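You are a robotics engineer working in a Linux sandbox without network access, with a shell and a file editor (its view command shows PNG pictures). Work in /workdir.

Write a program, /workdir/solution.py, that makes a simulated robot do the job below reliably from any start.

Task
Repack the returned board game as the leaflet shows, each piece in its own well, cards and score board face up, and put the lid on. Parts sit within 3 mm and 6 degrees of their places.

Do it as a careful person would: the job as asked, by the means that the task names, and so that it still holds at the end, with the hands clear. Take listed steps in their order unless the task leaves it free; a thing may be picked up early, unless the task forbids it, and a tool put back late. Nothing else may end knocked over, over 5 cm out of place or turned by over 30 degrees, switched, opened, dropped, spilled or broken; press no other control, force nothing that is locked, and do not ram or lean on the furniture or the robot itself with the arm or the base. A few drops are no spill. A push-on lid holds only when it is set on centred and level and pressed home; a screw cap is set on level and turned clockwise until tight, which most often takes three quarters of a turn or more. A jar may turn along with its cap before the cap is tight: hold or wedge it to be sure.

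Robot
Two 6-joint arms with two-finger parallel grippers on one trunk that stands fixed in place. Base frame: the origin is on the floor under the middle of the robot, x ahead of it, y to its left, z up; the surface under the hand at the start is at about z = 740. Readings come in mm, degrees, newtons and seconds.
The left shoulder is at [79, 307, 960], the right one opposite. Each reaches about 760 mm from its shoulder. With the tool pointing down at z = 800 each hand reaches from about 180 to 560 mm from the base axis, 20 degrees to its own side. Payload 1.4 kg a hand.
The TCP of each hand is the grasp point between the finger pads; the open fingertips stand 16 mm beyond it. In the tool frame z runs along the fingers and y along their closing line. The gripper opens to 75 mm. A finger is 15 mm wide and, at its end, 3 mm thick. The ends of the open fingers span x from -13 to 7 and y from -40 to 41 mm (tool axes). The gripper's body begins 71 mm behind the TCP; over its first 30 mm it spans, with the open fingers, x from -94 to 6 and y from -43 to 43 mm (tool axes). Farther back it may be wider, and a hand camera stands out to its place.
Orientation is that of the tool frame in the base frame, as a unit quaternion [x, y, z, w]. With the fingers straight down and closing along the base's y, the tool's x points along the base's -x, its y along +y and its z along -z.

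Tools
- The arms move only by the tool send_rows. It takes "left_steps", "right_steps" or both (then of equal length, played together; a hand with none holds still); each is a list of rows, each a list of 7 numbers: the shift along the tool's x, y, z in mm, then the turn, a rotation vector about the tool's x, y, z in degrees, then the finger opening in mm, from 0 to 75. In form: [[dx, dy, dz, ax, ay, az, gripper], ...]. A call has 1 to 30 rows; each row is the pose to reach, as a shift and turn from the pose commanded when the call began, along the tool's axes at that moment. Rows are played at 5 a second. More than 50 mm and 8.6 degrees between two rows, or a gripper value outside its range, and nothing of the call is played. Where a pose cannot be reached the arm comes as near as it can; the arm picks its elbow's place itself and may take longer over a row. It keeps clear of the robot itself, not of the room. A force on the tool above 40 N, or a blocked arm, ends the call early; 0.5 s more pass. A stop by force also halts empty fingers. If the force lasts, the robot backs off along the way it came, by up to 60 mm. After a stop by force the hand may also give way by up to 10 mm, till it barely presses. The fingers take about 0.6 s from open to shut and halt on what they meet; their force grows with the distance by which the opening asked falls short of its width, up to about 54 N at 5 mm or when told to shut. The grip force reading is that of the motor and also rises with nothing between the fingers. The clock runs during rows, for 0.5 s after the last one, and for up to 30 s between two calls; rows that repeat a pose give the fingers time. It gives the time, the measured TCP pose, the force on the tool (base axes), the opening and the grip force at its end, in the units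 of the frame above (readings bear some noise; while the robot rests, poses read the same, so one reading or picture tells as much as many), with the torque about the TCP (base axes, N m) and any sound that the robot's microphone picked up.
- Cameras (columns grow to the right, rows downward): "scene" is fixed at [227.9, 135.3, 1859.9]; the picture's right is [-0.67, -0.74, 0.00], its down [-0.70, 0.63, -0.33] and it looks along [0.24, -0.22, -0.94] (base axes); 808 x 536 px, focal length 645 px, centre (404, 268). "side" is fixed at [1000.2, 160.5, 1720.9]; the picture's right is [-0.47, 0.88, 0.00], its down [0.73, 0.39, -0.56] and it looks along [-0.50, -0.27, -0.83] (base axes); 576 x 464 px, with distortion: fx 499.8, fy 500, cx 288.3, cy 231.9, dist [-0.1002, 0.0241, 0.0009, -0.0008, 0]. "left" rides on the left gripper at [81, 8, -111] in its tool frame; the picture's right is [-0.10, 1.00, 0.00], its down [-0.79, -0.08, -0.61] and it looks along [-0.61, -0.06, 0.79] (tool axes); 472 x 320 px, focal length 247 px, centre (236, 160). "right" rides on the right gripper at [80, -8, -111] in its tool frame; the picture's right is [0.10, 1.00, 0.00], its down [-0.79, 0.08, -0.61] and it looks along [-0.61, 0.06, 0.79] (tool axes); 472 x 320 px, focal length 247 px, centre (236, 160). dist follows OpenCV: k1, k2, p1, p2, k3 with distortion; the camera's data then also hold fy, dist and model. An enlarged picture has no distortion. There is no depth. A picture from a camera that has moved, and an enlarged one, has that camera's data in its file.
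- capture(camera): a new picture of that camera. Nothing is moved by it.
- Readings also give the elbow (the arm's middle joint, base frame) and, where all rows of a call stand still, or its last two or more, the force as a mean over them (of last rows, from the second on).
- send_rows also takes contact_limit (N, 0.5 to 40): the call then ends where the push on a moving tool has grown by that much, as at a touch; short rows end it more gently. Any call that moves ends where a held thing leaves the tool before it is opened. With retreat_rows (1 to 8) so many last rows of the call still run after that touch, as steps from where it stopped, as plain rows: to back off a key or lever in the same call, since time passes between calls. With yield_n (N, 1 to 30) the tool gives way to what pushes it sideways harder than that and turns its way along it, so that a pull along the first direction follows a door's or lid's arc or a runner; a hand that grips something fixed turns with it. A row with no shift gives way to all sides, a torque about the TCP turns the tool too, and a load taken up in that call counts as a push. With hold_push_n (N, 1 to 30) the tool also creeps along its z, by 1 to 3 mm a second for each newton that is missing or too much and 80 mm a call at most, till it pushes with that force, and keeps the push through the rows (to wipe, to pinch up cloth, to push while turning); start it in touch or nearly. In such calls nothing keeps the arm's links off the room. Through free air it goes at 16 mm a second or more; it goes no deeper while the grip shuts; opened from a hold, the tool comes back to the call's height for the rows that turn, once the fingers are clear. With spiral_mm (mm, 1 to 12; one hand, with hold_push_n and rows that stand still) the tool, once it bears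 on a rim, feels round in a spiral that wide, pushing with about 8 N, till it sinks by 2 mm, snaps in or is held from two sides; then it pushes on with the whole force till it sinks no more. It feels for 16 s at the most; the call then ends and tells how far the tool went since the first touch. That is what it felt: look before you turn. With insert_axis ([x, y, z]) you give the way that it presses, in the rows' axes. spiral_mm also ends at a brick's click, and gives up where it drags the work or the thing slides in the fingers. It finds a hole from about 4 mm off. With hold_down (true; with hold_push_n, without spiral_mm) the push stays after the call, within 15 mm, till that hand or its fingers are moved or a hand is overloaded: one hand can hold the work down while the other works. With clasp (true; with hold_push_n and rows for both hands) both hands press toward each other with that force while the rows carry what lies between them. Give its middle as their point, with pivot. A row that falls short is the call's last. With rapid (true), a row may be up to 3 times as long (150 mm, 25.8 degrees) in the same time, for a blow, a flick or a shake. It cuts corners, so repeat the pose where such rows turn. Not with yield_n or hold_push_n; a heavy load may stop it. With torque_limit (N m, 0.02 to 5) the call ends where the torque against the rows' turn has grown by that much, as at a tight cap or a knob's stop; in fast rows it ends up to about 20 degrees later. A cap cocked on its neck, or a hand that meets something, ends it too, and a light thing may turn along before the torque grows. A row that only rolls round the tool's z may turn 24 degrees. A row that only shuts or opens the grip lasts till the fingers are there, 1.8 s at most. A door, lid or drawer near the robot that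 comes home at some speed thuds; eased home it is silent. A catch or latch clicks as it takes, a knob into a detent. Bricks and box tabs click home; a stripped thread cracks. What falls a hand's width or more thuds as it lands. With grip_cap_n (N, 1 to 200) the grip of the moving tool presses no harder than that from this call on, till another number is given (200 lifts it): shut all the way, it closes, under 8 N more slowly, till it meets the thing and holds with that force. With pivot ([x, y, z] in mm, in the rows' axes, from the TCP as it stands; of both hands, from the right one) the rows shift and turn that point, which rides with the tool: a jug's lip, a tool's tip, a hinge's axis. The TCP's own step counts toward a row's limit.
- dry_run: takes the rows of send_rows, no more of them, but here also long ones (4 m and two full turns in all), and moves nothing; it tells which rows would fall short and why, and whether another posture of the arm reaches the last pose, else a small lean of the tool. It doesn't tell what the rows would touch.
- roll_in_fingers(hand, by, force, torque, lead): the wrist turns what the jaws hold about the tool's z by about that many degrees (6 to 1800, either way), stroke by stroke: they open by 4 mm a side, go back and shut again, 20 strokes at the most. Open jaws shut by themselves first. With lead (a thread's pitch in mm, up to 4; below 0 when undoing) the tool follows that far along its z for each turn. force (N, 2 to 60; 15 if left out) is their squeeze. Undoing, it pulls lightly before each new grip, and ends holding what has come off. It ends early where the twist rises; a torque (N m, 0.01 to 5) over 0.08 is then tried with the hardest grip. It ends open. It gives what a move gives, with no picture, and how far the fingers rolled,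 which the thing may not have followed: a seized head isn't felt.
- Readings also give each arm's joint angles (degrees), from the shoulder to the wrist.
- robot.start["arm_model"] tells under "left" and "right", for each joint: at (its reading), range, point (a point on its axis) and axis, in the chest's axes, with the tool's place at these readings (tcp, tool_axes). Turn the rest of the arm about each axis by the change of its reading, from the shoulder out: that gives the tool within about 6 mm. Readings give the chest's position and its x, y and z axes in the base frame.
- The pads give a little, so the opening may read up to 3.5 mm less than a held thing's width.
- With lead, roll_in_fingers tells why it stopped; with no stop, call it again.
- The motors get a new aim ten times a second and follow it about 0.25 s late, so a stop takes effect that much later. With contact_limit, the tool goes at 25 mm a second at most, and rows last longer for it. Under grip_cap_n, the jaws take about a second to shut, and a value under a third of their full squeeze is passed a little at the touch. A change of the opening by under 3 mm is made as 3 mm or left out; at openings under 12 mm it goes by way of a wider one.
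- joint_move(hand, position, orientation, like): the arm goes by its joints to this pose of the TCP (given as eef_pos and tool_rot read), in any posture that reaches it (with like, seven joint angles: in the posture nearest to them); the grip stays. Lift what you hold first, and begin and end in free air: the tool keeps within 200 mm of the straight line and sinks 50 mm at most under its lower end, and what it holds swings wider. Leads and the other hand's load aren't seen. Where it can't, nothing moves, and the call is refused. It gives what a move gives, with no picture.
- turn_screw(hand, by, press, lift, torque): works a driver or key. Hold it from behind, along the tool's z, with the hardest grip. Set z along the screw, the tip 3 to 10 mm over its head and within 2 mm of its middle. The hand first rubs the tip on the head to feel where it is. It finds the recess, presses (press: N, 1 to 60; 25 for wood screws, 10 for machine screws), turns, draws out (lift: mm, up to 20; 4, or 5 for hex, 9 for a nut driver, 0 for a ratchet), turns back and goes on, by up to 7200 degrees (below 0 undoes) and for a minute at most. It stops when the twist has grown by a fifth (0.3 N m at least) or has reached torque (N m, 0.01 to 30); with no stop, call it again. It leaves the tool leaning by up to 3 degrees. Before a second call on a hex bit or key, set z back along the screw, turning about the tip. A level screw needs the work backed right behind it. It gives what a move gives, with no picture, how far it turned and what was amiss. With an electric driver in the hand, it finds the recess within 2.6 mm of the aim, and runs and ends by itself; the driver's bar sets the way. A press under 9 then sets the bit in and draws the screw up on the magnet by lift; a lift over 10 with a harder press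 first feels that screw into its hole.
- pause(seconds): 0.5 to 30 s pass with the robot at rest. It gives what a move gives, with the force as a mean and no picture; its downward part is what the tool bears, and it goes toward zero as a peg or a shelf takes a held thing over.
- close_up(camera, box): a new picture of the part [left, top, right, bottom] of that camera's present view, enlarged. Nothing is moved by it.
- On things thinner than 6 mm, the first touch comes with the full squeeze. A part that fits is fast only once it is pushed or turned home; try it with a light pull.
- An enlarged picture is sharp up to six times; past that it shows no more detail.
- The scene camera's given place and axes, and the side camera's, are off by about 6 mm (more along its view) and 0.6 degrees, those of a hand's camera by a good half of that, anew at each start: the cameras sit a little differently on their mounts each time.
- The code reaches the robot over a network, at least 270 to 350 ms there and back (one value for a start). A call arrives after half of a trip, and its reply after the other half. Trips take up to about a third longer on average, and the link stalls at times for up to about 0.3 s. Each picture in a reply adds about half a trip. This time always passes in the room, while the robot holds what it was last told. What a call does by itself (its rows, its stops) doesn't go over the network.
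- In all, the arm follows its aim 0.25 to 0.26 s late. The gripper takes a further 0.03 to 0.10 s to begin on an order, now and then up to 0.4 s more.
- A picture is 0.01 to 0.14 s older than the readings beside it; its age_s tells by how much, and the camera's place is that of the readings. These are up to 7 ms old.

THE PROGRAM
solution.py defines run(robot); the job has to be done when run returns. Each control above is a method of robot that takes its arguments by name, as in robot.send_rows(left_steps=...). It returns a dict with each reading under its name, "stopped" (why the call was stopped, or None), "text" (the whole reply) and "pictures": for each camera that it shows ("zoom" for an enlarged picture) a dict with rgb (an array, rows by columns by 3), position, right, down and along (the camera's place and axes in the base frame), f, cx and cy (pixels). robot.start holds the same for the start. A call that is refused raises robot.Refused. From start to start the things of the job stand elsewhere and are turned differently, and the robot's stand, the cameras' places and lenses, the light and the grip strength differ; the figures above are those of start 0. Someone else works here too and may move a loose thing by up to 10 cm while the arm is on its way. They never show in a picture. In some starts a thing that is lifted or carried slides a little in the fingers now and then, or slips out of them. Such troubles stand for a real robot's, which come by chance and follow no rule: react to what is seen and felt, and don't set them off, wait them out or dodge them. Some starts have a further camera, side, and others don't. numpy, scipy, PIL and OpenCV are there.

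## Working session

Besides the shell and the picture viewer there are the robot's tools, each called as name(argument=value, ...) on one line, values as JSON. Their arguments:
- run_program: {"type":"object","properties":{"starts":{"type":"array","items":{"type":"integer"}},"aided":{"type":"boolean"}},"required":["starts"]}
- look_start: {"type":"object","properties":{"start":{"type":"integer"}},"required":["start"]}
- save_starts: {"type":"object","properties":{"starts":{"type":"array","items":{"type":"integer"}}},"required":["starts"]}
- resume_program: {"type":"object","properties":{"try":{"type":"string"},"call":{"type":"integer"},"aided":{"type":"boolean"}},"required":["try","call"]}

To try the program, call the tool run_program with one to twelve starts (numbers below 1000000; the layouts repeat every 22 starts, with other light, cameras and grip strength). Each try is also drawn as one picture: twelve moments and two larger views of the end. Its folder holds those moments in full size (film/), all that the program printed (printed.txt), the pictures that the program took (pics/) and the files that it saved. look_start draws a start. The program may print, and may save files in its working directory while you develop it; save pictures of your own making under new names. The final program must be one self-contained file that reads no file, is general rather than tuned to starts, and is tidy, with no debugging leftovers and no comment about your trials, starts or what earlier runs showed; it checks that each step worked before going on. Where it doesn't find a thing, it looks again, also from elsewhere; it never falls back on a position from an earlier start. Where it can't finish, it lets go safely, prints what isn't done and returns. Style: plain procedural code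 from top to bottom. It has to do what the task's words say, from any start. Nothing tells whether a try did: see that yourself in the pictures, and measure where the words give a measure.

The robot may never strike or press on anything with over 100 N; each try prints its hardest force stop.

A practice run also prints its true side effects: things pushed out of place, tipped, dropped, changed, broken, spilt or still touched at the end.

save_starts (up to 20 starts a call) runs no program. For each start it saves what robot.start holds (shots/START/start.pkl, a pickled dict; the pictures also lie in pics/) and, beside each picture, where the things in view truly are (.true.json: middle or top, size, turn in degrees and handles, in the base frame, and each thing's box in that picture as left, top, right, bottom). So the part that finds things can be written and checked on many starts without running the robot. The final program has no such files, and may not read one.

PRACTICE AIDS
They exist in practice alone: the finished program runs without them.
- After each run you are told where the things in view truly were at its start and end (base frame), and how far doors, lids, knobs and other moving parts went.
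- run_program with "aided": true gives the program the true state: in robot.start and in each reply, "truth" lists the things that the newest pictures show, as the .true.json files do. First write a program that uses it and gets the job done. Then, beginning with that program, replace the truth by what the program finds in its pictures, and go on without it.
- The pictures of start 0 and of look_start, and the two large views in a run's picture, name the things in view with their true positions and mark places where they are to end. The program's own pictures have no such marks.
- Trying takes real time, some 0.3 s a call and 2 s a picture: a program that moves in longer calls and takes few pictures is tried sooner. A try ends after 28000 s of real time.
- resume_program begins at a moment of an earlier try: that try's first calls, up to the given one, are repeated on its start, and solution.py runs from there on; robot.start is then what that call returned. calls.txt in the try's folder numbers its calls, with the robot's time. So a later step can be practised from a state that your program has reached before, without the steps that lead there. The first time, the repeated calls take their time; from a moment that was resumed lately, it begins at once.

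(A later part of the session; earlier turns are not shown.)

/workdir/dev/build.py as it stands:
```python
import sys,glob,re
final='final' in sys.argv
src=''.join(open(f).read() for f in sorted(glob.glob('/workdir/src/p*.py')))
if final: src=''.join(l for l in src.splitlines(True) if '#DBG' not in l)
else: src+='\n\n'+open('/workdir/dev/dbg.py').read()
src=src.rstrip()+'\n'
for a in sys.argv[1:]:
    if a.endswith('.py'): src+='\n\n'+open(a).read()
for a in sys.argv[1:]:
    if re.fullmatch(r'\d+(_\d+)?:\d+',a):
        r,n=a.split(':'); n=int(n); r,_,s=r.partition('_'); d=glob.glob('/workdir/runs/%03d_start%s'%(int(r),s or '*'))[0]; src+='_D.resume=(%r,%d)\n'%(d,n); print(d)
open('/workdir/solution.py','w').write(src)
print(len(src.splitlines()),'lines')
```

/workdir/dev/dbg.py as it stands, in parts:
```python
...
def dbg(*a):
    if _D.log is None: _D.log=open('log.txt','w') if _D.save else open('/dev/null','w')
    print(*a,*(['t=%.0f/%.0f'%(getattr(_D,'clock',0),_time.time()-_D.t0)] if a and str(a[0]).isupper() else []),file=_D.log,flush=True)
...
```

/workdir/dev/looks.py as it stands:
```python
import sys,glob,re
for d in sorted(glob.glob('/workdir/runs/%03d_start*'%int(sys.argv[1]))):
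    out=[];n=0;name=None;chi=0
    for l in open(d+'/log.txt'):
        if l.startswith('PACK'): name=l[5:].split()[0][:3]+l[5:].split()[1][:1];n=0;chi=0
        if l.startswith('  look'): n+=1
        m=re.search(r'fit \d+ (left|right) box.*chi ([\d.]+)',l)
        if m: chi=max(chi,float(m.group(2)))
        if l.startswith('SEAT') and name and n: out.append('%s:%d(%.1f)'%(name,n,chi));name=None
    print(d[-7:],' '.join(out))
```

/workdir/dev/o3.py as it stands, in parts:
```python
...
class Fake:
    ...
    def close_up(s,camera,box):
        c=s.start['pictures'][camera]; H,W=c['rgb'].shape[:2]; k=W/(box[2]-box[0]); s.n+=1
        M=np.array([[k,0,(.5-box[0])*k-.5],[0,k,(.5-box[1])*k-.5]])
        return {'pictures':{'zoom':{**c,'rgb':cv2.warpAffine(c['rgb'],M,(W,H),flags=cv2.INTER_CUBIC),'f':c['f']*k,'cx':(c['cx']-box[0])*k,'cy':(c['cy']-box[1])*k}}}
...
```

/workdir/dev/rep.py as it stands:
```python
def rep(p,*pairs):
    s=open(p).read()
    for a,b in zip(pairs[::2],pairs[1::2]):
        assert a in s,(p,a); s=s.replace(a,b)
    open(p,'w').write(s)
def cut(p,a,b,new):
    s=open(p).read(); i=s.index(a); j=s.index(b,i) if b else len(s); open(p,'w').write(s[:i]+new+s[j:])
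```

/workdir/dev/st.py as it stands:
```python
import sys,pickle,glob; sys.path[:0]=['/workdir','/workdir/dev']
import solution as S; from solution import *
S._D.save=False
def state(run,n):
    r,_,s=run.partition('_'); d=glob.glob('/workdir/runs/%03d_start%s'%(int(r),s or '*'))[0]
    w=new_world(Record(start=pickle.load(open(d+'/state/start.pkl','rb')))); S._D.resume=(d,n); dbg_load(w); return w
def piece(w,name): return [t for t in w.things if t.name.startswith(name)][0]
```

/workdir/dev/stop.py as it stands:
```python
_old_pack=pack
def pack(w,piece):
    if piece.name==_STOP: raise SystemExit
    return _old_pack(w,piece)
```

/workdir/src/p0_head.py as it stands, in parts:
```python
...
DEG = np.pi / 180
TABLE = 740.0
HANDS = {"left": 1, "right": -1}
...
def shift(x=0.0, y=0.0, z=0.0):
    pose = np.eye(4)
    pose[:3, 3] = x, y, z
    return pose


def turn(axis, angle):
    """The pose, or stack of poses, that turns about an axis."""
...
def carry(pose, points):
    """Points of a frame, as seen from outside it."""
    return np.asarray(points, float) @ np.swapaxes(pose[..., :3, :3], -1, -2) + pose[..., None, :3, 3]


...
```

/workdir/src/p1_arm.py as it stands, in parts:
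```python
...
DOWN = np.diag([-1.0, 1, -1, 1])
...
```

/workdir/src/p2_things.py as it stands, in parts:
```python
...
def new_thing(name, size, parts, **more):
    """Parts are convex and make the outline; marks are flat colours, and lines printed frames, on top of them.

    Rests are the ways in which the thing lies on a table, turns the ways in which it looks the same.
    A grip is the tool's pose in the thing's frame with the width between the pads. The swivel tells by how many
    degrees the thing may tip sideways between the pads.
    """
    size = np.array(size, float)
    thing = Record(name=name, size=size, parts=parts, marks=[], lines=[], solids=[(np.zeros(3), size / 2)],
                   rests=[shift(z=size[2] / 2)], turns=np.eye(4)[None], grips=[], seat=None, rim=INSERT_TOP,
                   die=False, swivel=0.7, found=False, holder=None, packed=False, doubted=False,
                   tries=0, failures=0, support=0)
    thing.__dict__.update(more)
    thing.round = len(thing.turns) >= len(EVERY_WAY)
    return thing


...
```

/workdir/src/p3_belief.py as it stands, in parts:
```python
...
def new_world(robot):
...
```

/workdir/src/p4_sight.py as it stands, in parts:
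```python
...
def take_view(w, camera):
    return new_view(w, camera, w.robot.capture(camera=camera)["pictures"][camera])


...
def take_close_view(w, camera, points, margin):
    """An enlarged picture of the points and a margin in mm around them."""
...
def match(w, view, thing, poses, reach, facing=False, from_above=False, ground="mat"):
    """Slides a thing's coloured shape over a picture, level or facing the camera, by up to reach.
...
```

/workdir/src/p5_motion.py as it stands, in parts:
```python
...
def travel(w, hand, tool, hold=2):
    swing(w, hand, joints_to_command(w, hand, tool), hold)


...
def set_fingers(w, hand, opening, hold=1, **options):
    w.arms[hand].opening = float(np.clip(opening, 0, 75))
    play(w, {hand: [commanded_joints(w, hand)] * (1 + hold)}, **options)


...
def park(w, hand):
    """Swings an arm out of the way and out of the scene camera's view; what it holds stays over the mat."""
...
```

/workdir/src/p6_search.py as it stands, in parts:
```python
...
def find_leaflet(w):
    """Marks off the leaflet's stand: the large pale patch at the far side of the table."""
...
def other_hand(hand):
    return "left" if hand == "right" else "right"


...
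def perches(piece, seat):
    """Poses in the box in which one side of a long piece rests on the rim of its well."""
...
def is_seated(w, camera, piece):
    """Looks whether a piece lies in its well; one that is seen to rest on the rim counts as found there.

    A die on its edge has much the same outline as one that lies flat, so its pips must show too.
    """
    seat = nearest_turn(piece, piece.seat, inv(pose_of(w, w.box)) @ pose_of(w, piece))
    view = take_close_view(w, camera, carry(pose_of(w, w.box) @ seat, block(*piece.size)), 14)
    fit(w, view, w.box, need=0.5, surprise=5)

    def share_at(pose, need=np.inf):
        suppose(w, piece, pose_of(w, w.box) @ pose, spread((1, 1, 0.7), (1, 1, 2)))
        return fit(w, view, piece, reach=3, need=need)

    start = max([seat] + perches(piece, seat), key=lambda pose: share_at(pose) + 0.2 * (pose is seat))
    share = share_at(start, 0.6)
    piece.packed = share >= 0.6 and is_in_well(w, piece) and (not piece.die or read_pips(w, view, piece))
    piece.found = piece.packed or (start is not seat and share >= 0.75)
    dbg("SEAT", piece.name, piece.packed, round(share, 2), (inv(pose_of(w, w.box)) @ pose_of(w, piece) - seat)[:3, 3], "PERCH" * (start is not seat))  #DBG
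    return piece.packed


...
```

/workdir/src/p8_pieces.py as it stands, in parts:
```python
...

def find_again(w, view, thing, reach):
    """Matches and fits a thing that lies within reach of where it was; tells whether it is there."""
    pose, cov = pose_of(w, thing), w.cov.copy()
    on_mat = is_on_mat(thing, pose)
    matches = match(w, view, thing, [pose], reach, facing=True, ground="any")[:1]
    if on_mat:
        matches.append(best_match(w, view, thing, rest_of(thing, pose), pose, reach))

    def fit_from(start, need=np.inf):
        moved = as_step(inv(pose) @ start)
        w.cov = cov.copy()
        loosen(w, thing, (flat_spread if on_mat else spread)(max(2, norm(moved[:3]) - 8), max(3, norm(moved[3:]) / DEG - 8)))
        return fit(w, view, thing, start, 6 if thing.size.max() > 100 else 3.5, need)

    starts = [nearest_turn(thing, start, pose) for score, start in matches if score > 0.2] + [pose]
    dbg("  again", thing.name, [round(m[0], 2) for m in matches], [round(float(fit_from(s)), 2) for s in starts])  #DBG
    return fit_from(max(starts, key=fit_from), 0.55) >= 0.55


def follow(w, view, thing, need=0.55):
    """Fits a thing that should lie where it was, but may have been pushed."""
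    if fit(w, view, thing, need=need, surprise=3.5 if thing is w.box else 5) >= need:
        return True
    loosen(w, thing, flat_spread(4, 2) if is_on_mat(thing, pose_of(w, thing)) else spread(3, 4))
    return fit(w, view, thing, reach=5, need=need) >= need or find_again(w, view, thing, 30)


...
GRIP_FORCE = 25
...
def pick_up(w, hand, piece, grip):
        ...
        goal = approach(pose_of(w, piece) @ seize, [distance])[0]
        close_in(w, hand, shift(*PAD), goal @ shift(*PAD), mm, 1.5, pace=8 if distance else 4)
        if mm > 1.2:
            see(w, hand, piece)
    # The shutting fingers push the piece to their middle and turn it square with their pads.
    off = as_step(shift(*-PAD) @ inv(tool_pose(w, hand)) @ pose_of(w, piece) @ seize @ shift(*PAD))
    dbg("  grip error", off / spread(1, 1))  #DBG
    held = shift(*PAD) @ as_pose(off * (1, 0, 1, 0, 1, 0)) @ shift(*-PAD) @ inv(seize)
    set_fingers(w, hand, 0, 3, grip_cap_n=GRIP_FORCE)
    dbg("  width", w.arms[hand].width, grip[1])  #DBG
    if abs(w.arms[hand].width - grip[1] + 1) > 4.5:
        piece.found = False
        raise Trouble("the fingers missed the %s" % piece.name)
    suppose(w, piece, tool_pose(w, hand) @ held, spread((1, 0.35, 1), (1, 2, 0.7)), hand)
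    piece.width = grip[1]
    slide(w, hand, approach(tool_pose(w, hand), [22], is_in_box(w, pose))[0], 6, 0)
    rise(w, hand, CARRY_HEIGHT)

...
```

View /workdir/v/a.png

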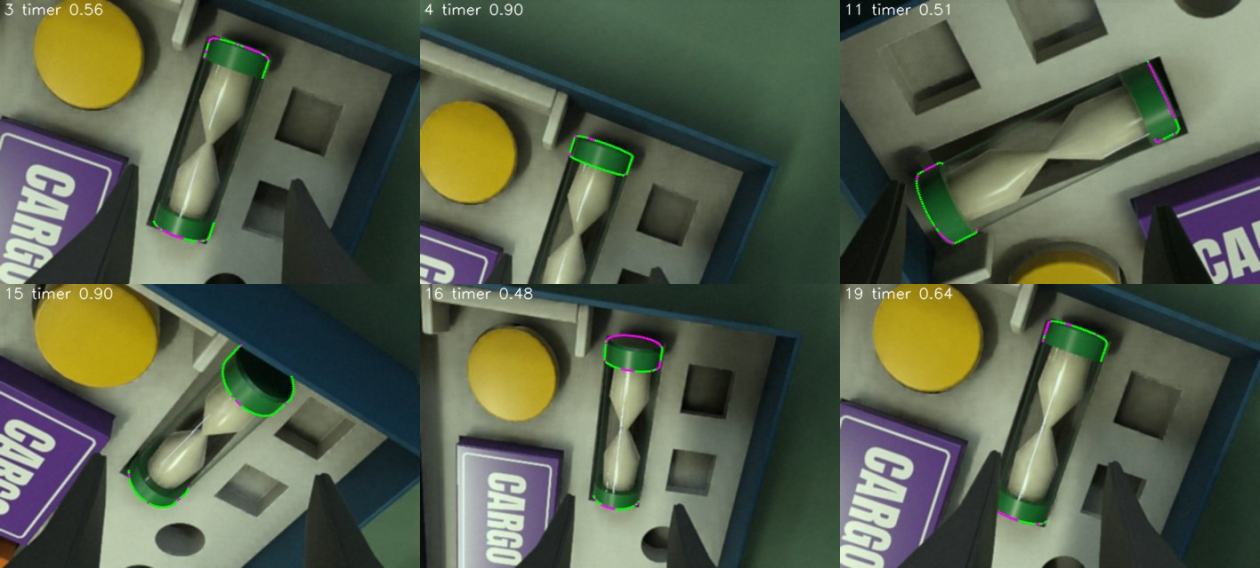

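```bash
cd /workdir && cat > dev/e.py <<'E'
from rep import *
rep('src/p6_search.py','''    start = max([seat] + perches(piece, seat), key=lambda pose: share_at(pose) + 0.2 * (pose is seat))
    share = share_at(start, 0.6)
''','''    # From above the two look much alike, so what was seen before has the benefit of the doubt.
    favour = -0.1 if piece.perched else 0.2
    start = max([seat] + perches(piece, seat), key=lambda pose: share_at(pose) + favour * (pose is seat))
    share, piece.perched = share_at(start, 0.6), start is not seat
''','piece.packed or (start is not seat and share >= 0.75)','piece.packed or (piece.perched and share >= 0.6)',
'"PERCH" * (start is not seat)','"PERCH" * piece.perched')
rep('src/p2_things.py','packed=False, doubted=False,','packed=False, perched=False, doubted=False,')
rep('src/p8_pieces.py','''def find_again(w''','''def share_needed(thing):
    """How much of a thing's outline has to fit; one that rests on the rim of its well lies partly in the dark."""
    return 0.4 if thing.perched else 0.55


def find_again(w''','''    return fit_from(max(starts, key=fit_from), 0.55) >= 0.55
''','''    return fit_from(max(starts, key=fit_from), share_needed(thing)) >= share_needed(thing)
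''','''def follow(w, view, thing, need=0.55):
    """Fits a thing that should lie where it was, but may have been pushed."""
''','''def follow(w, view, thing):
    """Fits a thing that should lie where it was, but may have been pushed."""
    need = share_needed(thing)
''','''    set_fingers(w, hand, 0, 3, grip_cap_n=GRIP_FORCE)
    dbg("  width"''','''    piece.perched = False
    set_fingers(w, hand, 0, 3, grip_cap_n=GRIP_FORCE)
    dbg("  width"''')
E
PYTHONPATH=dev python dev/e.py; grep -n "follow(" src/*.py | cut -c1-140
cat > dev/x.py <<'E'
_STOP='first die'
_old_load=dbg_load
def dbg_load(w):
    _old_load(w); d=w.pieces[3]; d.packed=d.found=False; d.perched=True; return True
E
python dev/build.py dev/stop.py dev/x.py 50_24:356
```

```text
src/p6_search.py:284:            if hand and follow(w, view_of(w, hand, piece, 18), piece):
src/p8_pieces.py:29:def follow(w, view, thing):
src/p8_pieces.py:46:    if not any(follow(w, view, thing) for view in views_of(w, camera, thing, margin)):
/workdir/runs/050_start24
2600 lines
```

resume_program(try="050_start24", call=356)

```text
start 24: the program ran to its end; ended at 663 s after 44 calls; force stops 0; side effects: none; picture: runs/052_start24/film.png
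truly, at the start (base frame, mm): blue game box middle [590.0, -19.0, 764.0], turned 9.0 degrees; game pawn middle [365.0, -33.0, 756.0], turned -90.0 degrees; game pawn middle [364.0, 92.0, 756.0], turned -20.0 degrees; game pawn middle [487.0, 165.0, 756.0], turned -88.0 degrees; game pawn middle [548.0, 345.0, 756.0], turned -122.0 degrees; game die middle [367.0, 153.0, 749.0], turned 139.0 degrees; game die middle [601.0, 190.0, 749.0], turned -24.0 degrees; sand timer middle [640.0, 141.0, 775.0], turned 146.0 degrees; token tub middle [403.0, -158.0, 753.0], turned 50.0 degrees; card pack middle [585.0, 291.0, 749.0], turned -2.0 degrees; card pack middle [283.0, 330.0, 749.0], turned 130.0 degrees; score board middle [360.0, -309.0, 746.0], turned 91.0 degrees; picture lid middle [577.0, -255.0, 756.0], turned -77.0 degrees
truly, at the end (base frame, mm): blue game box middle [305.0, 2.0, 764.0], turned -89.0 degrees; game pawn middle [399.0, 245.0, 756.0], turned -90.0 degrees; game pawn middle [398.0, 364.0, 756.0], turned -20.0 degrees; game pawn middle [487.0, 165.0, 756.0], turned -88.0 degrees; game pawn middle [548.0, 345.0, 756.0], turned -122.0 degrees; game die middle [367.0, 153.0, 749.0], turned 139.0 degrees; game die middle [601.0, 190.0, 749.0], turned -24.0 degrees; sand timer middle [288.0, -60.0, 761.0], turned 1.0 degrees; token tub middle [337.0, -75.0, 759.0], turned 112.0 degrees; card pack middle [335.0, 67.0, 763.0], turned -88.0 degrees; card pack middle [337.0, -11.0, 763.0], turned 91.0 degrees; score board middle [360.0, -309.0, 746.0], turned 91.0 degrees; picture lid middle [577.0, -255.0, 756.0], turned -77.0 degrees
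```

```bash
cd /workdir && grep -v "^search\|^    [a-z]\|^left off\|^right off" runs/052_start24/log.txt | sed 's/  */ /g' | cut -c1-150
```

```text
 fit 1 right box f247 n338 share 0.81 step [ 0.56 -0.11 -0.07] [ 0.01 -0.05 0.04] chi 0.8 
 fit 2 right box f610 n179 share 0.88 step [ 0.04 -0.05 0.07] [ 0.03 -0.06 0.02] chi 0.7 
 fit 3 right timer f610 n132 share 0.71 step [-0.12 -0.69 -0.36] [-1.14 0.3 1.79] chi 1.7 
SEAT timer False 0.71 [ 0.78 -0.13 5.5 ] PERCH t=624/11
leaflet (array([ 891., -105., 890.]), np.float64(-0.0), array([150., 233., 150.]))
== state 370
PACK timer 2.2 right 0.0 t=624/11
 again timer [0.58] [0.84, 0.82]
 fit 4 right timer f568 n95 share 0.84 step [-1.53 1. -2.08] [ 0.68 0.05 -0.07] chi 1.3 
 fit 5 right timer f626 n112 share 0.68 step [ 0.48 0.67 -1.15] [ 0.94 -0.04 -0.23] chi 1.4 
 fit 6 right timer f563 n126 share 0.69 step [ 1.07 -0.57 1.41] [ 0.11 -0.14 -0.32] chi 2.6 
 grip error [ 0.27 0.06 -0.45 0.55 -0.38 0.39]
 width 20.7 21
 fit 7 right timer f495 n153 share 0.86 step [ 0.13 -1.94 3.27] [-1.7 -0.21 -0.74] chi 1.6 
 slide? 0.88 0.86 134 132 [ 2.25 -0.02 -2.85 -0. 1.7 0.75] 3.3
 fit 8 right timer f495 n153 share 0.88 step [ 0.13 -1.77 2.69] [-1.49 -0.21 -0.75] chi 3.1 
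 fit 9 right timer f487 n154 share 0.95 step [ 0.1 -0.62 1.02] [-0.93 -0.01 0.09] chi 0.5 
 slide? 0.96 0.95 147 146 [ 0.53 -0.08 -0.98 -0.01 0.93 -0.09] 1.4
 fit 10 right timer f487 n153 share 0.96 step [ 0.06 -0.34 0.52] [-0.61 -0.01 0.05] chi 1.1 
 fit 11 right box f297 n336 share 0.88 step [0.67 1.1 0.31] [ 0.26 -0.13 0.06] chi 1.6 
 fit 12 right box f247 n277 share 0.92 step [ 0.36 0.99 -0.03] [ 0.18 -0.14 0.06] chi 1.5 
 fit 13 right timer f417 n141 share 0.72 step [0.11 0.05 0.05] [0.08 0.01 0.17] chi 1.1 
 fit 14 right box f417 n186 share 0.91 step [0.92 0.12 0.5 ] [ 0.07 -0.12 -0.03] chi 1.2 
 look [1.64 0.61 0.18] [-0.83 -0.31 2.14] [-2.5 -2.1 0.8]
 fit 15 right timer f417 n113 share 0.86 step [-0.06 -0.05 0.1 ] [ 0.3 0. -0.03] chi 0.7 
 fit 16 right box f417 n171 share 0.92 step [0.61 0.5 0.12] [ 0.09 -0.13 0.04] chi 0.9 
 look [1.64 0.59 0.4 ] [-0.21 -0.69 -6.37] [-0.7 -1.8 2.8]
 fit 17 right box f247 n334 share 0.97 step [ 0.88 -0.13 0.08] [ 0.08 -0.13 0.13] chi 1.9 
 fit 18 right box f554 n171 share 0.94 step [ 0.31 -0.13 0.21] [ 0.01 -0.01 0.06] chi 1.6 
 fit 19 right timer f554 n75 share 0.77 step [-0.96 1.27 -0.37] [-1. -0.01 -0.01] chi 1.8 
SEAT timer True 0.77 [-1.27 -0.93 -0.34] t=662/28
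== state 400
```

```bash
cd /workdir && cat > dev/x.py <<'E'
_STOP='first die'
E
python dev/build.py dev/stop.py dev/x.py 50_24:310
```

```text
/workdir/runs/050_start24
2597 lines
```

resume_program(try="050_start24", call=310)

```text
start 24: the program ran to its end; ended at 584 s after 38 calls; force stops 0; side effects: none; picture: runs/053_start24/film.png
truly, at the start (base frame, mm): blue game box middle [590.0, -19.0, 764.0], turned 9.0 degrees; game pawn middle [365.0, -33.0, 756.0], turned -90.0 degrees; game pawn middle [364.0, 92.0, 756.0], turned -20.0 degrees; game pawn middle [487.0, 165.0, 756.0], turned -88.0 degrees; game pawn middle [548.0, 345.0, 756.0], turned -122.0 degrees; game die middle [367.0, 153.0, 749.0], turned 139.0 degrees; game die middle [601.0, 190.0, 749.0], turned -24.0 degrees; sand timer middle [640.0, 141.0, 775.0], turned 146.0 degrees; token tub middle [403.0, -158.0, 753.0], turned 50.0 degrees; card pack middle [585.0, 291.0, 749.0], turned -2.0 degrees; card pack middle [283.0, 330.0, 749.0], turned 130.0 degrees; score board middle [360.0, -309.0, 746.0], turned 91.0 degrees; picture lid middle [577.0, -255.0, 756.0], turned -77.0 degrees
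truly, at the end (base frame, mm): blue game box middle [304.0, 3.0, 764.0], turned -89.0 degrees; game pawn middle [399.0, 245.0, 756.0], turned -90.0 degrees; game pawn middle [398.0, 364.0, 756.0], turned -20.0 degrees; game pawn middle [487.0, 165.0, 756.0], turned -88.0 degrees; game pawn middle [548.0, 345.0, 756.0], turned -122.0 degrees; game die middle [367.0, 153.0, 749.0], turned 139.0 degrees; game die middle [601.0, 190.0, 749.0], turned -24.0 degrees; sand timer middle [288.0, -60.0, 761.0], turned 1.0 degrees; token tub middle [337.0, -75.0, 759.0], turned 111.0 degrees; card pack middle [335.0, 67.0, 763.0], turned -88.0 degrees; card pack middle [336.0, -11.0, 763.0], turned 91.0 degrees; score board middle [360.0, -309.0, 746.0], turned 91.0 degrees; picture lid middle [577.0, -255.0, 756.0], turned -77.0 degrees
```

```bash
cd /workdir && grep -v "^search\|^    [a-z]\|^left off\|^right off" runs/053_start24/log.txt | sed 's/  */ /g' | cut -c1-150 | tail -22; python dev/build.py
```

```text
 fit 6 left timer f467 n164 share 0.88 step [-0.02 0.03 0.04] [ 0.05 -0. -0.11] chi 0.2 
 slide? 0.88 0.88 144 144 [ 0.02 -0.02 -0.05 0.02 0.05 0.1 ] 0.4
 fit 7 left timer f467 n164 share 0.88 step [-0.01 0.01 0.02] [ 0.04 -0. -0.09] chi 0.4 
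 fit 8 left box f247 n199 share 0.91 step [ 1.71 -0.63 -0.13] [-0.15 -0.12 0.27] chi 2.6 
 fit 9 left box f247 n221 share 0.92 step [ 0.73 -0.41 -0.04] [-0.08 -0. 0.18] chi 1.9 
 fit 10 left timer f399 n156 share 0.89 step [0.02 0.08 0.19] [-0.15 -0. 0. ] chi 0.4 
 fit 11 left box f399 n147 share 0.90 step [ 0.62 -0.41 -0.31] [-0.12 -0. 0.16] chi 1.8 
 look [0.49 0.19 0.31] [ 0.32 -0.96 1.74] [-0.4 1.4 2.6]
 fit 12 left timer f399 n156 share 0.82 step [-0. 0.06 0.06] [ 0.04 0. -0. ] chi 0.2 
 fit 13 left box f399 n144 share 0.92 step [ 0.38 -0.78 0.14] [-0.18 0.03 0.1 ] chi 1.6 
 look [ 0.44 -0.1 0.35] [-1.28 -1.19 1.14] [ 3.2 -4.8 -1. ]
 fit 14 left timer f398 n156 share 0.89 step [0.02 0.06 0.08] [0.04 0. 0. ] chi 0.2 
 fit 15 left box f398 n144 share 0.92 step [ 0.57 -1.48 0.12] [-0.28 -0.02 0.09] chi 2.3 
 look [ 0.23 -0.2 0.4 ] [-0.36 -0.49 2.44] [ 0.7 -1.3 -2.2]
 fit 16 left timer f398 n127 share 0.86 step [-0.07 -0.02 -0.03] [ 0.02 -0. 0.04] chi 0.5 
 fit 17 left box f398 n143 share 0.92 step [-0.39 0.35 -0.86] [0.05 0.15 0.11] chi 1.5 
 look [ 0.01 -0.27 0.41] [ 0.1 0.27 -3.97] [-0.6 0.7 3. ]
 fit 18 left box f247 n214 share 0.92 step [ 1.18 -0.54 -0.07] [-0.04 -0.08 0.13] chi 1.8 
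 fit 19 left box f508 n140 share 0.96 step [ 0.17 -0.24 -0.15] [-0.06 -0.12 0.02] chi 1.5 
 fit 20 left timer f508 n104 share 0.91 step [-0.57 -1.95 -0.43] [ 1.07 0.02 -0. ] chi 2.1 
SEAT timer True 0.91 [ 1.92 -0.59 -0.41] t=583/171
== state 348
2587 lines
```

```bash
cd /workdir && cat > dev/bias.py <<'E'
import sys,glob,re,collections,numpy as np
R=collections.defaultdict(list)
for f in sorted(sum((glob.glob('/workdir/runs/%s*/log.txt'%r) for r in sys.argv[1:]),[])):
    name=None;look=None
    for l in open(f):
        if l.startswith('PACK'): name=True;look=None
        m=re.match(r'  fit (\d+) (\w+) ',l)
        if m: hand=m.group(2)
        if l.startswith('  look'): look=[float(x) for x in re.findall(r'\[(.*?)\]',l)[1].split()]
        if l.startswith('== state'): st=l
        if l.startswith('DRAGGED') : yaw=l.split(']')[1].split()[0]
        if l.startswith('SEAT') and look:
            n=l[5:].split(' True')[0].split(' False')[0]
            if 'True' in l: R[n.split()[-1],hand].append(look[:2]+[float(x) for x in re.findall(r'\[(.*?)\]',l)[0].split()])
            look=None
for k,v in sorted(R.items()):
    v=np.array(v);print(k,len(v),'last look',v[:,:2].mean(0).round(2),v[:,:2].std(0).round(2),'seat',v[:,2:].mean(0).round(2),v[:,2:].std(0).round(2))
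print(np.array(R['timer','left']).round(1))
E
python dev/bias.py 035 037 044 050
```

```text
('board', 'right') 20 last look [-0.13  0.29] [0.74 0.82] seat [-0.1   0.03  0.63] [0.5  0.73 0.37]
('cards', 'left') 38 last look [0.16 0.02] [0.62 0.56] seat [ 0.14 -0.06  0.28] [0.56 0.57 0.19]
('cards', 'right') 8 last look [-0.02 -0.1 ] [0.58 0.61] seat [-0.09 -0.27  0.28] [0.62 0.59 0.19]
('die', 'left') 36 last look [0.05 0.03] [0.66 0.61] seat [0.01 0.23 0.16] [0.55 0.44 0.2 ]
('die', 'right') 7 last look [-0.47  0.19] [0.36 0.2 ] seat [-0.18  0.18  0.23] [0.47 0.54 0.16]
('pawn', 'left') 73 last look [-0.01 -0.06] [0.7  0.67] seat [0.25 0.13 0.1 ] [0.8  0.77 0.2 ]
('pawn', 'right') 8 last look [-0.08 -0.14] [0.82 0.52] seat [-0.56  0.28  0.03] [0.81 0.75 0.11]
('timer', 'left') 17 last look [-0.15  0.06] [0.79 0.75] seat [ 0.6   0.17 -0.44] [1.57 0.6  0.37]
('timer', 'right') 4 last look [-0.06 -0.81] [1.41 1.13] seat [-0.65 -0.42 -0.74] [0.59 0.76 0.35]
('tub', 'left') 16 last look [0.41 0.19] [1.04 0.75] seat [ 0.63 -0.27  0.45] [0.68 1.   0.4 ]
('tub', 'right') 7 last look [-0.78  0.14] [0.87 0.89] seat [-0.5   0.11 -0.06] [0.7  1.15 0.22]
[[ 1.4  0.7 -0.8  0.8 -0.9]
 [-0.1  0.4  1.6  0.2 -0.1]
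 [-0.6 -0.2 -1.8 -0.1 -0.9]
 [-0.9 -0.   0.8 -0.4 -0.8]
 [-1.5 -1.3  0.3 -1.2 -0.4]
 [ 0.4  0.9  1.9  0.5 -0.8]
 [ 0.5  0.6  2.   1.   0.6]
 [ 1.   0.5 -0.3  1.3 -0.4]
 [-0.5  0.2 -1.7  0.2 -0.5]
 [-0.4  1.2 -1.8  0.7 -0.4]
 [-0.5 -1.5  2.3 -0.3 -0.3]
 [-1.5 -0.8  1.1 -0.2 -0.7]
 [-0.5  0.9 -1.8  0.8 -0.7]
 [ 0.4 -0.   2.7 -0.4  0. ]
 [ 0.1 -0.4  1.7 -0.2 -0.3]
 [ 0.8  0.3  2.3  0.1 -0.5]
 [-0.5 -0.5  1.5  0.  -0.3]]
```

run_program(starts=[54,60,61,25,65,37])

```text
start 54: the program ran to its end; ended at 1135 s after 669 calls; force stops 0; side effects: none; picture: runs/054_start54/film.png
truly, at the start (base frame, mm): blue game box middle [470.0, -142.0, 764.0], turned 42.0 degrees; game pawn middle [437.0, 148.0, 756.0], turned 125.0 degrees; game pawn middle [253.0, 137.0, 756.0], turned 3.0 degrees; game pawn middle [513.0, 27.0, 756.0], turned 55.0 degrees; game pawn middle [376.0, 306.0, 756.0], turned -91.0 degrees; game die middle [440.0, 50.0, 749.0], turned 127.0 degrees; game die middle [464.0, 191.0, 749.0], turned 163.0 degrees; sand timer middle [647.0, 234.0, 775.0], turned -30.0 degrees; token tub middle [423.0, 359.0, 753.0], turned 83.0 degrees; card pack middle [664.0, -36.0, 749.0], turned -175.0 degrees; card pack middle [550.0, 179.0, 749.0], turned -80.0 degrees; score board middle [441.0, -396.0, 746.0], turned -76.0 degrees; picture lid middle [704.0, -444.0, 756.0], turned 15.0 degrees
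truly, at the end (base frame, mm): blue game box middle [319.0, -4.0, 764.0], turned 90.0 degrees; game pawn middle [361.0, -90.0, 761.0], turned 51.0 degrees; game pawn middle [363.0, -58.0, 761.0], turned 125.0 degrees; game pawn middle [361.0, 4.0, 761.0], turned 166.0 degrees; game die middle [369.0, 78.0, 762.0], turned -91.0 degrees; sand timer middle [335.0, 58.0, 761.0], turned 0.0 degrees; token tub middle [287.0, 75.0, 759.0], turned -81.0 degrees; card pack middle [286.0, -68.0, 763.0], turned -91.0 degrees; card pack middle [288.0, 10.0, 763.0], turned 90.0 degrees; score board middle [287.0, -4.0, 778.0], turned 89.0 degrees; picture lid middle [319.0, -4.0, 774.0], turned 90.0 degrees
The game is packed and its lid is on.

start 60: the program ran to its end; ended at 1157 s after 686 calls; force stops 0; side effects: none; picture: runs/054_start60/film.png
truly, at the start (base frame, mm): blue game box middle [450.0, -35.0, 764.0], turned -144.0 degrees; game pawn middle [664.0, 83.0, 756.0], turned 70.0 degrees; game pawn middle [414.0, -206.0, 756.0], turned 125.0 degrees; game pawn middle [262.0, 66.0, 756.0], turned -75.0 degrees; game pawn middle [483.0, 129.0, 756.0], turned -15.0 degrees; game die middle [641.0, -65.0, 749.0], turned 82.0 degrees; game die middle [753.0, 172.0, 749.0], turned 48.0 degrees; sand timer middle [640.0, 377.0, 775.0], turned -120.0 degrees; token tub middle [411.0, 186.0, 753.0], turned -132.0 degrees; card pack middle [477.0, 349.0, 749.0], turned 139.0 degrees; card pack middle [572.0, 203.0, 749.0], turned -31.0 degrees; score board middle [430.0, -398.0, 746.0], turned 92.0 degrees; picture lid middle [576.0, -357.0, 756.0], turned -102.0 degrees
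truly, at the end (base frame, mm): blue game box middle [313.0, 0.0, 764.0], turned -91.0 degrees; game pawn middle [269.0, 86.0, 761.0], turned 115.0 degrees; game pawn middle [269.0, 24.0, 761.0], turned -119.0 degrees; game pawn middle [269.0, -7.0, 761.0], turned -149.0 degrees; game die middle [262.0, -45.0, 762.0], turned 88.0 degrees; game die middle [261.0, -81.0, 762.0], turned 0.0 degrees; sand timer middle [295.0, -62.0, 761.0], turned -1.0 degrees; token tub middle [343.0, -77.0, 759.0], turned -162.0 degrees; card pack middle [344.0, 64.0, 763.0], turned 89.0 degrees; card pack middle [344.0, -14.0, 763.0], turned -90.0 degrees; score board middle [343.0, 0.0, 778.0], turned -91.0 degrees; picture lid middle [314.0, 1.0, 774.0], turned -91.0 degrees
Trouble: the first die is not where it was.
The game is packed and its lid is on.

start 61: the program ran to its end; ended at 1260 s after 781 calls; force stops 0; side effects: none; picture: runs/054_start61/film.png
truly, at the start (base frame, mm): blue game box middle [367.0, -106.0, 764.0], turned -176.0 degrees; game pawn middle [371.0, 91.0, 756.0], turned 12.0 degrees; game pawn middle [485.0, 182.0, 756.0], turned -90.0 degrees; game pawn middle [510.0, 400.0, 756.0], turned 33.0 degrees; game pawn middle [688.0, 314.0, 756.0], turned 107.0 degrees; game die middle [581.0, 435.0, 749.0], turned -102.0 degrees; game die middle [417.0, 312.0, 749.0], turned 108.0 degrees; sand timer middle [347.0, 47.0, 775.0], turned 155.0 degrees; token tub middle [547.0, 64.0, 753.0], turned -79.0 degrees; card pack middle [629.0, -71.0, 749.0], turned 77.0 degrees; card pack middle [639.0, 141.0, 749.0], turned 46.0 degrees; score board middle [607.0, -209.0, 746.0], turned -17.0 degrees; picture lid middle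 [589.0, -393.0, 756.0], turned -165.0 degrees
truly, at the end (base frame, mm): blue game box middle [309.0, -81.0, 764.0], turned -90.0 degrees; game pawn middle [266.0, 5.0, 761.0], turned -78.0 degrees; game pawn middle [265.0, -26.0, 761.0], turned 166.0 degrees; game pawn middle [265.0, -57.0, 761.0], turned -116.0 degrees; game pawn middle [265.0, -88.0, 761.0], turned 32.0 degrees; game die middle [257.0, -162.0, 762.0], turned -180.0 degrees; game die middle [258.0, -127.0, 762.0], turned 179.0 degrees; sand timer middle [290.0, -142.0, 761.0], turned -1.0 degrees; token tub middle [339.0, -158.0, 759.0], turned -125.0 degrees; card pack middle [340.0, -17.0, 763.0], turned -90.0 degrees; card pack middle [339.0, -94.0, 763.0], turned 90.0 degrees; score board middle [339.0, -81.0, 778.0], turned -90.0 degrees; picture lid middle [308.0, -80.0, 774.0], turned -90.0 degrees
Trouble: a move ended early: stopped in row 5 (right hand): the held thing left the tool; the commanded pose is now the measured one.
The game is packed and its lid is on.

start 25: the program ran to its end; ended at 953 s after 599 calls; force stops 0; side effects: none; picture: runs/054_start25/film.png
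truly, at the start (base frame, mm): blue game box middle [338.0, -15.0, 764.0], turned -162.0 degrees; game pawn middle [341.0, 225.0, 756.0], turned 65.0 degrees; game pawn middle [588.0, 23.0, 756.0], turned -6.0 degrees; game pawn middle [435.0, 197.0, 756.0], turned 122.0 degrees; game pawn middle [492.0, 369.0, 756.0], turned 156.0 degrees; game die middle [558.0, 286.0, 749.0], turned 107.0 degrees; game die middle [482.0, 274.0, 749.0], turned 56.0 degrees; sand timer middle [291.0, 355.0, 775.0], turned -19.0 degrees; token tub middle [614.0, 321.0, 753.0], turned 31.0 degrees; card pack middle [656.0, 28.0, 749.0], turned 31.0 degrees; card pack middle [502.0, 445.0, 749.0], turned -164.0 degrees; score board middle [278.0, -187.0, 746.0], turned 172.0 degrees; picture lid middle [571.0, -168.0, 756.0], turned -87.0 degrees
truly, at the end (base frame, mm): blue game box middle [310.0, -4.0, 764.0], turned -90.0 degrees; game pawn middle [267.0, 82.0, 761.0], turned 24.0 degrees; game pawn middle [266.0, 52.0, 761.0], turned -64.0 degrees; game pawn middle [267.0, 21.0, 761.0], turned 64.0 degrees; game pawn middle [267.0, -11.0, 761.0], turned 81.0 degrees; game die middle [259.0, -49.0, 762.0], turned 0.0 degrees; game die middle [260.0, -85.0, 762.0], turned -1.0 degrees; sand timer middle [293.0, -65.0, 761.0], turned -180.0 degrees; token tub middle [342.0, -80.0, 759.0], turned -74.0 degrees; card pack middle [342.0, 61.0, 763.0], turned 90.0 degrees; card pack middle [342.0, -18.0, 763.0], turned 90.0 degrees; score board middle [340.0, -5.0, 778.0], turned -90.0 degrees; picture lid middle [310.0, -3.0, 774.0], turned -90.0 degrees
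Trouble: the green pawn is not where it was.
The game is packed and its lid is on.

start 65: the program ran to its end; ended at 1319 s after 778 calls; force stops 0; side effects: none; picture: runs/054_start65/film.png
truly, at the start (base frame, mm): blue game box middle [612.0, -71.0, 764.0], turned 108.0 degrees; game pawn middle [563.0, 271.0, 756.0], turned -51.0 degrees; game pawn middle [342.0, 260.0, 756.0], turned -71.0 degrees; game pawn middle [571.0, 193.0, 756.0], turned -146.0 degrees; game pawn middle [428.0, -125.0, 756.0], turned -143.0 degrees; game die middle [523.0, 240.0, 749.0], turned -137.0 degrees; game die middle [422.0, 60.0, 749.0], turned 156.0 degrees; sand timer middle [631.0, 289.0, 775.0], turned -141.0 degrees; token tub middle [514.0, 332.0, 753.0], turned -103.0 degrees; card pack middle [713.0, 303.0, 749.0], turned 139.0 degrees; card pack middle [543.0, 432.0, 749.0], turned 86.0 degrees; score board middle [309.0, -149.0, 746.0], turned 77.0 degrees; picture lid middle [571.0, -397.0, 756.0], turned -85.0 degrees
truly, at the end (base frame, mm): blue game box middle [322.0, -3.0, 764.0], turned -89.0 degrees; game pawn middle [276.0, 81.0, 761.0], turned 120.0 degrees; game pawn middle [277.0, 50.0, 761.0], turned -128.0 degrees; game pawn middle [277.0, 19.0, 761.0], turned 51.0 degrees; game pawn middle [278.0, -13.0, 761.0], turned -67.0 degrees; game die middle [273.0, -85.0, 762.0], turned -179.0 degrees; game die middle [272.0, -50.0, 762.0], turned 92.0 degrees; sand timer middle [305.0, -66.0, 761.0], turned 1.0 degrees; token tub middle [356.0, -81.0, 759.0], turned -149.0 degrees; card pack middle [352.0, 61.0, 763.0], turned 91.0 degrees; card pack middle [354.0, -16.0, 763.0], turned -89.0 degrees; score board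 middle [354.0, -3.0, 778.0], turned -89.0 degrees; picture lid middle [322.0, -3.0, 774.0], turned -89.0 degrees
Trouble: a move ended early: stopped in row 6 (left hand): the held thing left the tool; the commanded pose is now the measured one.
The game is packed and its lid is on.

start 37: the program ran to its end; ended at 1028 s after 632 calls; force stops 0; side effects: none; picture: runs/054_start37/film.png
truly, at the start (base frame, mm): blue game box middle [426.0, 55.0, 764.0], turned 19.0 degrees; game pawn middle [626.0, 378.0, 756.0], turned -77.0 degrees; game pawn middle [688.0, 9.0, 756.0], turned 32.0 degrees; game pawn middle [550.0, 434.0, 756.0], turned -61.0 degrees; game pawn middle [533.0, 495.0, 756.0], turned -56.0 degrees; game die middle [420.0, 500.0, 749.0], turned 169.0 degrees; game die middle [494.0, 234.0, 749.0], turned 2.0 degrees; sand timer middle [577.0, 326.0, 775.0], turned -13.0 degrees; token tub middle [372.0, 233.0, 753.0], turned -123.0 degrees; card pack middle [569.0, 212.0, 749.0], turned -85.0 degrees; card pack middle [489.0, 363.0, 749.0], turned 55.0 degrees; score board middle [436.0, -228.0, 746.0], turned -95.0 degrees; picture lid middle [600.0, -310.0, 756.0], turned 91.0 degrees
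truly, at the end (base frame, mm): blue game box middle [311.0, -4.0, 764.0], turned 90.0 degrees; game pawn middle [352.0, -90.0, 761.0], turned -61.0 degrees; game pawn middle [353.0, -59.0, 761.0], turned -72.0 degrees; game pawn middle [353.0, -27.0, 761.0], turned -31.0 degrees; game pawn middle [354.0, 3.0, 761.0], turned 82.0 degrees; game die middle [360.0, 78.0, 762.0], turned 90.0 degrees; game die middle [360.0, 41.0, 762.0], turned 0.0 degrees; sand timer middle [328.0, 57.0, 761.0], turned -180.0 degrees; token tub middle [279.0, 75.0, 759.0], turned 58.0 degrees; card pack middle [278.0, -67.0, 763.0], turned -90.0 degrees; card pack middle [279.0, 11.0, 763.0], turned -91.0 degrees; score board middle [278.0, -5.0, 778.0], turned 90.0 degrees; picture lid middle [311.0, -4.0, 774.0], turned 90.0 degrees
Trouble: the orange cards is not where it was.
Trouble: the timer is not held so that it can go into its well.
The game is packed and its lid is on.
```

```bash
cd /workdir && python dev/looks.py 54; grep -c "PERCH" runs/054*/log.txt; cat dev/leaf.py | head -30; python - <<'E'
import glob,re,cv2,numpy as np
ims=[]
for s in (54,60,61,25,65,37):
    d='/workdir/runs/054_start%d'%s
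    L=open(d+'/log.txt').read().split('\n')
    i=[k for k,l in enumerate(L) if l.startswith('BOARD')][-1]
    n=[int(re.match(r'  fit (\d+)',l).group(1)) for l in L[:i] if re.match(r'  fit \d+ scene box',l)][-1]
    im=cv2.imread(d+'/dbg/%04d.jpg'%n); ims.append(cv2.resize(im,(430,320)))
cv2.imwrite('/workdir/v/a.png',np.vstack([np.hstack(ims[:3]),np.hstack(ims[3:])]))
E
```

```text
start25 orac:4(1.9) purc:2(3.4) tub2:4(2.6) tim0:2(1.7) fird:3(2.3) secd:3(1.9) grep:2(2.4) redp:2(4.6) blup:2(5.1) yelp:2(1.7) scob:2(2.1)
start37 orac:2(1.5) purc:2(1.3) tub0:2(1.3) tim0:2(1.2) fird:4(2.2) secd:2(1.5) grep:5(1.9) redp:2(1.4) blup:2(1.9) yelp:2(1.7) scob:2(2.2)
start54 orac:3(2.2) purc:2(2.5) tub0:3(1.0) tim0:3(1.7) fird:2(2.2) secd:2(1.8) grep:2(1.7) redp:4(2.1) blup:2(2.3) yelp:4(1.9) scob:4(1.8)
start60 orac:4(1.4) purc:4(1.5) tub2:2(2.2) tim0:3(2.4) fird:2(2.0) secd:3(1.6) grep:4(1.6) redp:2(1.9) blup:2(2.2) yelp:4(1.4) scob:2(2.9)
start61 orac:2(1.3) purc:2(1.6) tub2:4(1.4) tim0:4(1.6) fird:2(2.4) secd:6(1.9) grep:2(2.5) redp:4(3.1) blup:2(1.7) yelp:2(1.8) scob:2(1.8)
start65 orac:3(1.2) purc:4(1.3) tub2:4(2.0) tim0:4(1.3) fird:2(1.6) secd:4(2.1) grep:2(1.6) redp:2(4.9) blup:4(3.0) yelp:3(2.4) scob:4(2.6)
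runs/054_start25/log.txt:0
runs/054_start37/log.txt:0
runs/054_start54/log.txt:0
runs/054_start60/log.txt:0
runs/054_start61/log.txt:0
runs/054_start65/log.txt:0
from st import *
import lay
out={}
for s in range(22):
    st=pickle.load(open(f'/workdir/shots/{s}/start.pkl','rb')); w=new_world(Record(start=st)); w.overview=new_view(w,'scene',st['pictures']['scene'])
    for t,key in ((w.box,'box'),(w.lid,'lid')):
        x=[x for x in lay.LAY[s] if x['name'].endswith(key)][0]; suppose(w,t,on_table(*x['centre'][:2],x['yaw']*DEG)@t.rests[0],flat_spread(1,1))
    find_leaflet(w); out[s]=w.leaflet; print(s,w.leaflet[0][:2,3].round(),round(yaw_of(w.leaflet[0])/DEG),w.leaflet[1][1].round(),end=' | ')
pickle.dump(out,open('/workdir/dev/leaflets.pkl','wb'))
```

View /workdir/v/a.png

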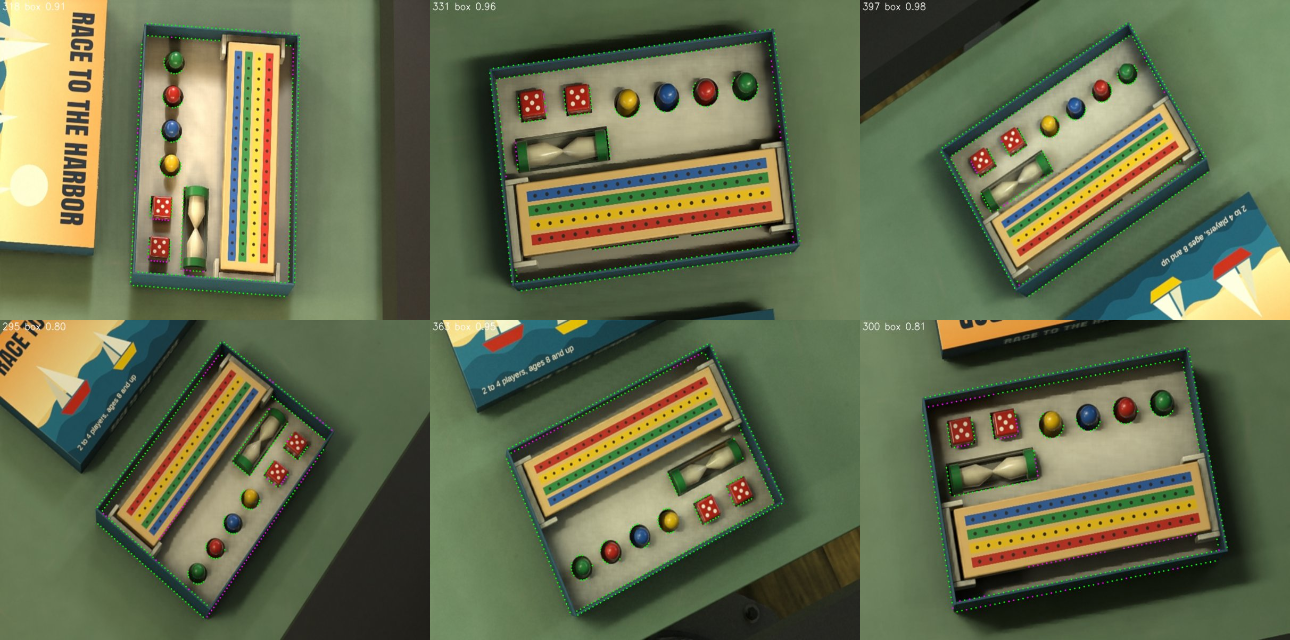

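```bash
cd /workdir && ls v | head -50; ls runs/001*/pics runs/002*/pics | head -40; cat shots/0/pics/*scene.true.json | head -c 1800
```

```text
a.png
b.png
c.png
r138.png
r139.png
r148.png
r65.png
r69.png
{"time_s": 0.0, "things": [{"name": "blue game box", "centre": [520.0, -90.0, 764.0], "size": [220.0, 150.0, 48.0], "yaw": -90.0, "tilt": 0, "foot_top_z": [740.0, 788.0], "box": [313, 209, 464, 355]}, {"name": "game pawn", "centre": [540.0, 180.0, 756.0], "size": [18.0, 18.0, 32.0], "yaw": 149.0, "tilt": 0, "foot_top_z": [740.0, 772.0], "box": [258, 369, 270, 381]}, {"name": "game pawn", "centre": [454.0, 135.0, 756.0], "size": [18.0, 18.0, 32.0], "yaw": -132.0, "tilt": 0, "foot_top_z": [740.0, 772.0], "box": [310, 389, 322, 400]}, {"name": "game pawn", "centre": [630.0, 105.0, 756.0], "size": [18.0, 18.0, 32.0], "yaw": -15.0, "tilt": 0, "foot_top_z": [740.0, 772.0], "box": [260, 303, 272, 315]}, {"name": "game pawn", "centre": [590.0, 267.0, 756.0], "size": [18.0, 18.0, 32.0], "yaw": -69.0, "tilt": 0, "foot_top_z": [740.0, 772.0], "box": [198, 381, 212, 393]}, {"name": "game die", "centre": [345.0, -62.0, 749.0], "size": [18.0, 18.0, 18.0], "yaw": 5.0, "tilt": 0, "foot_top_z": [740.0, 758.0], "box": [437, 358, 451, 373]}, {"name": "game die", "centre": [477.0, -233.0, 749.0], "size": [18.0, 18.0, 18.0], "yaw": -30.0, "tilt": 0, "foot_top_z": [740.0, 758.0], "box": [457, 244, 469, 257]}, {"name": "sand timer", "centre": [536.0, 254.0, 775.0], "size": [22.0, 22.0, 70.0], "yaw": -60.0, "tilt": 0, "foot_top_z": [740.0, 810.0], "box": [214, 394, 238, 413]}, {"name": "token tub", "centre": [538.0, 127.0, 753.0], "size": [36.0, 36.0, 26.0], "yaw": 75.0, "tilt": 0, "foot_top_z": [740.0, 766.0], "box": [277, 343, 300, 366]}, {"name": "card pack", "centre": [653.0, -49.0, 749.0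], "size": [66.0, 45.0, 18.0], "yaw": 141.0, "tilt": 0, "foot_top_z": [740.0, 758.0], "box": [312, 228, 338, 265]}, {"name": "card pack", "centre": [455.0, 295.0, 749.0], "size": [66.0, 45.0, 18.0], "yaw":ls: cannot access 'runs/001*/pics': No such file or directory
ls: cannot access 'runs/002*/pics': No such file or directory
```

```bash
cd /workdir && cat > dev/x.py <<'E'
def run(robot):
    w=new_world(robot)
    for hand in HANDS: park(w,hand)
    w.overview=take_view(w,'scene'); find_leaflet(w)
    p,half=w.leaflet
    c=carry(p,[(-100,0,-60)])[0]
    for k,dy in enumerate((-110,110)):
        hand='right' if c[1]+dy<0 else 'left'
        park(w,other_hand(hand))
        eye=np.array([c[0]-260,c[1]+dy,TABLE+300])
        tool=shift(*eye)@turn(Y,-95*DEG)@DOWN@shift(*-w.value[hand][:3,3])
        try: travel(w,hand,tool,3)
        except Trouble as t: print(t); continue
        pic=robot.close_up(camera=hand,box=[60,30,412,290])['pictures']['zoom']
        cv2.imwrite('leaf%d.png'%k,np.asarray(pic['rgb'])[...,::-1])
    for hand in HANDS: park(w,hand)
    v=take_close_view(w,'scene',carry(p,[(-150,-half[1],-150),(-150,half[1],-150),(-30,half[1],60),(-30,-half[1],60)]),5)
    cv2.imwrite('leafs.png',np.clip(v.rgb,0,255).astype(np.uint8)[...,::-1])
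E
python dev/build.py dev/x.py
```

```text
2607 lines
```

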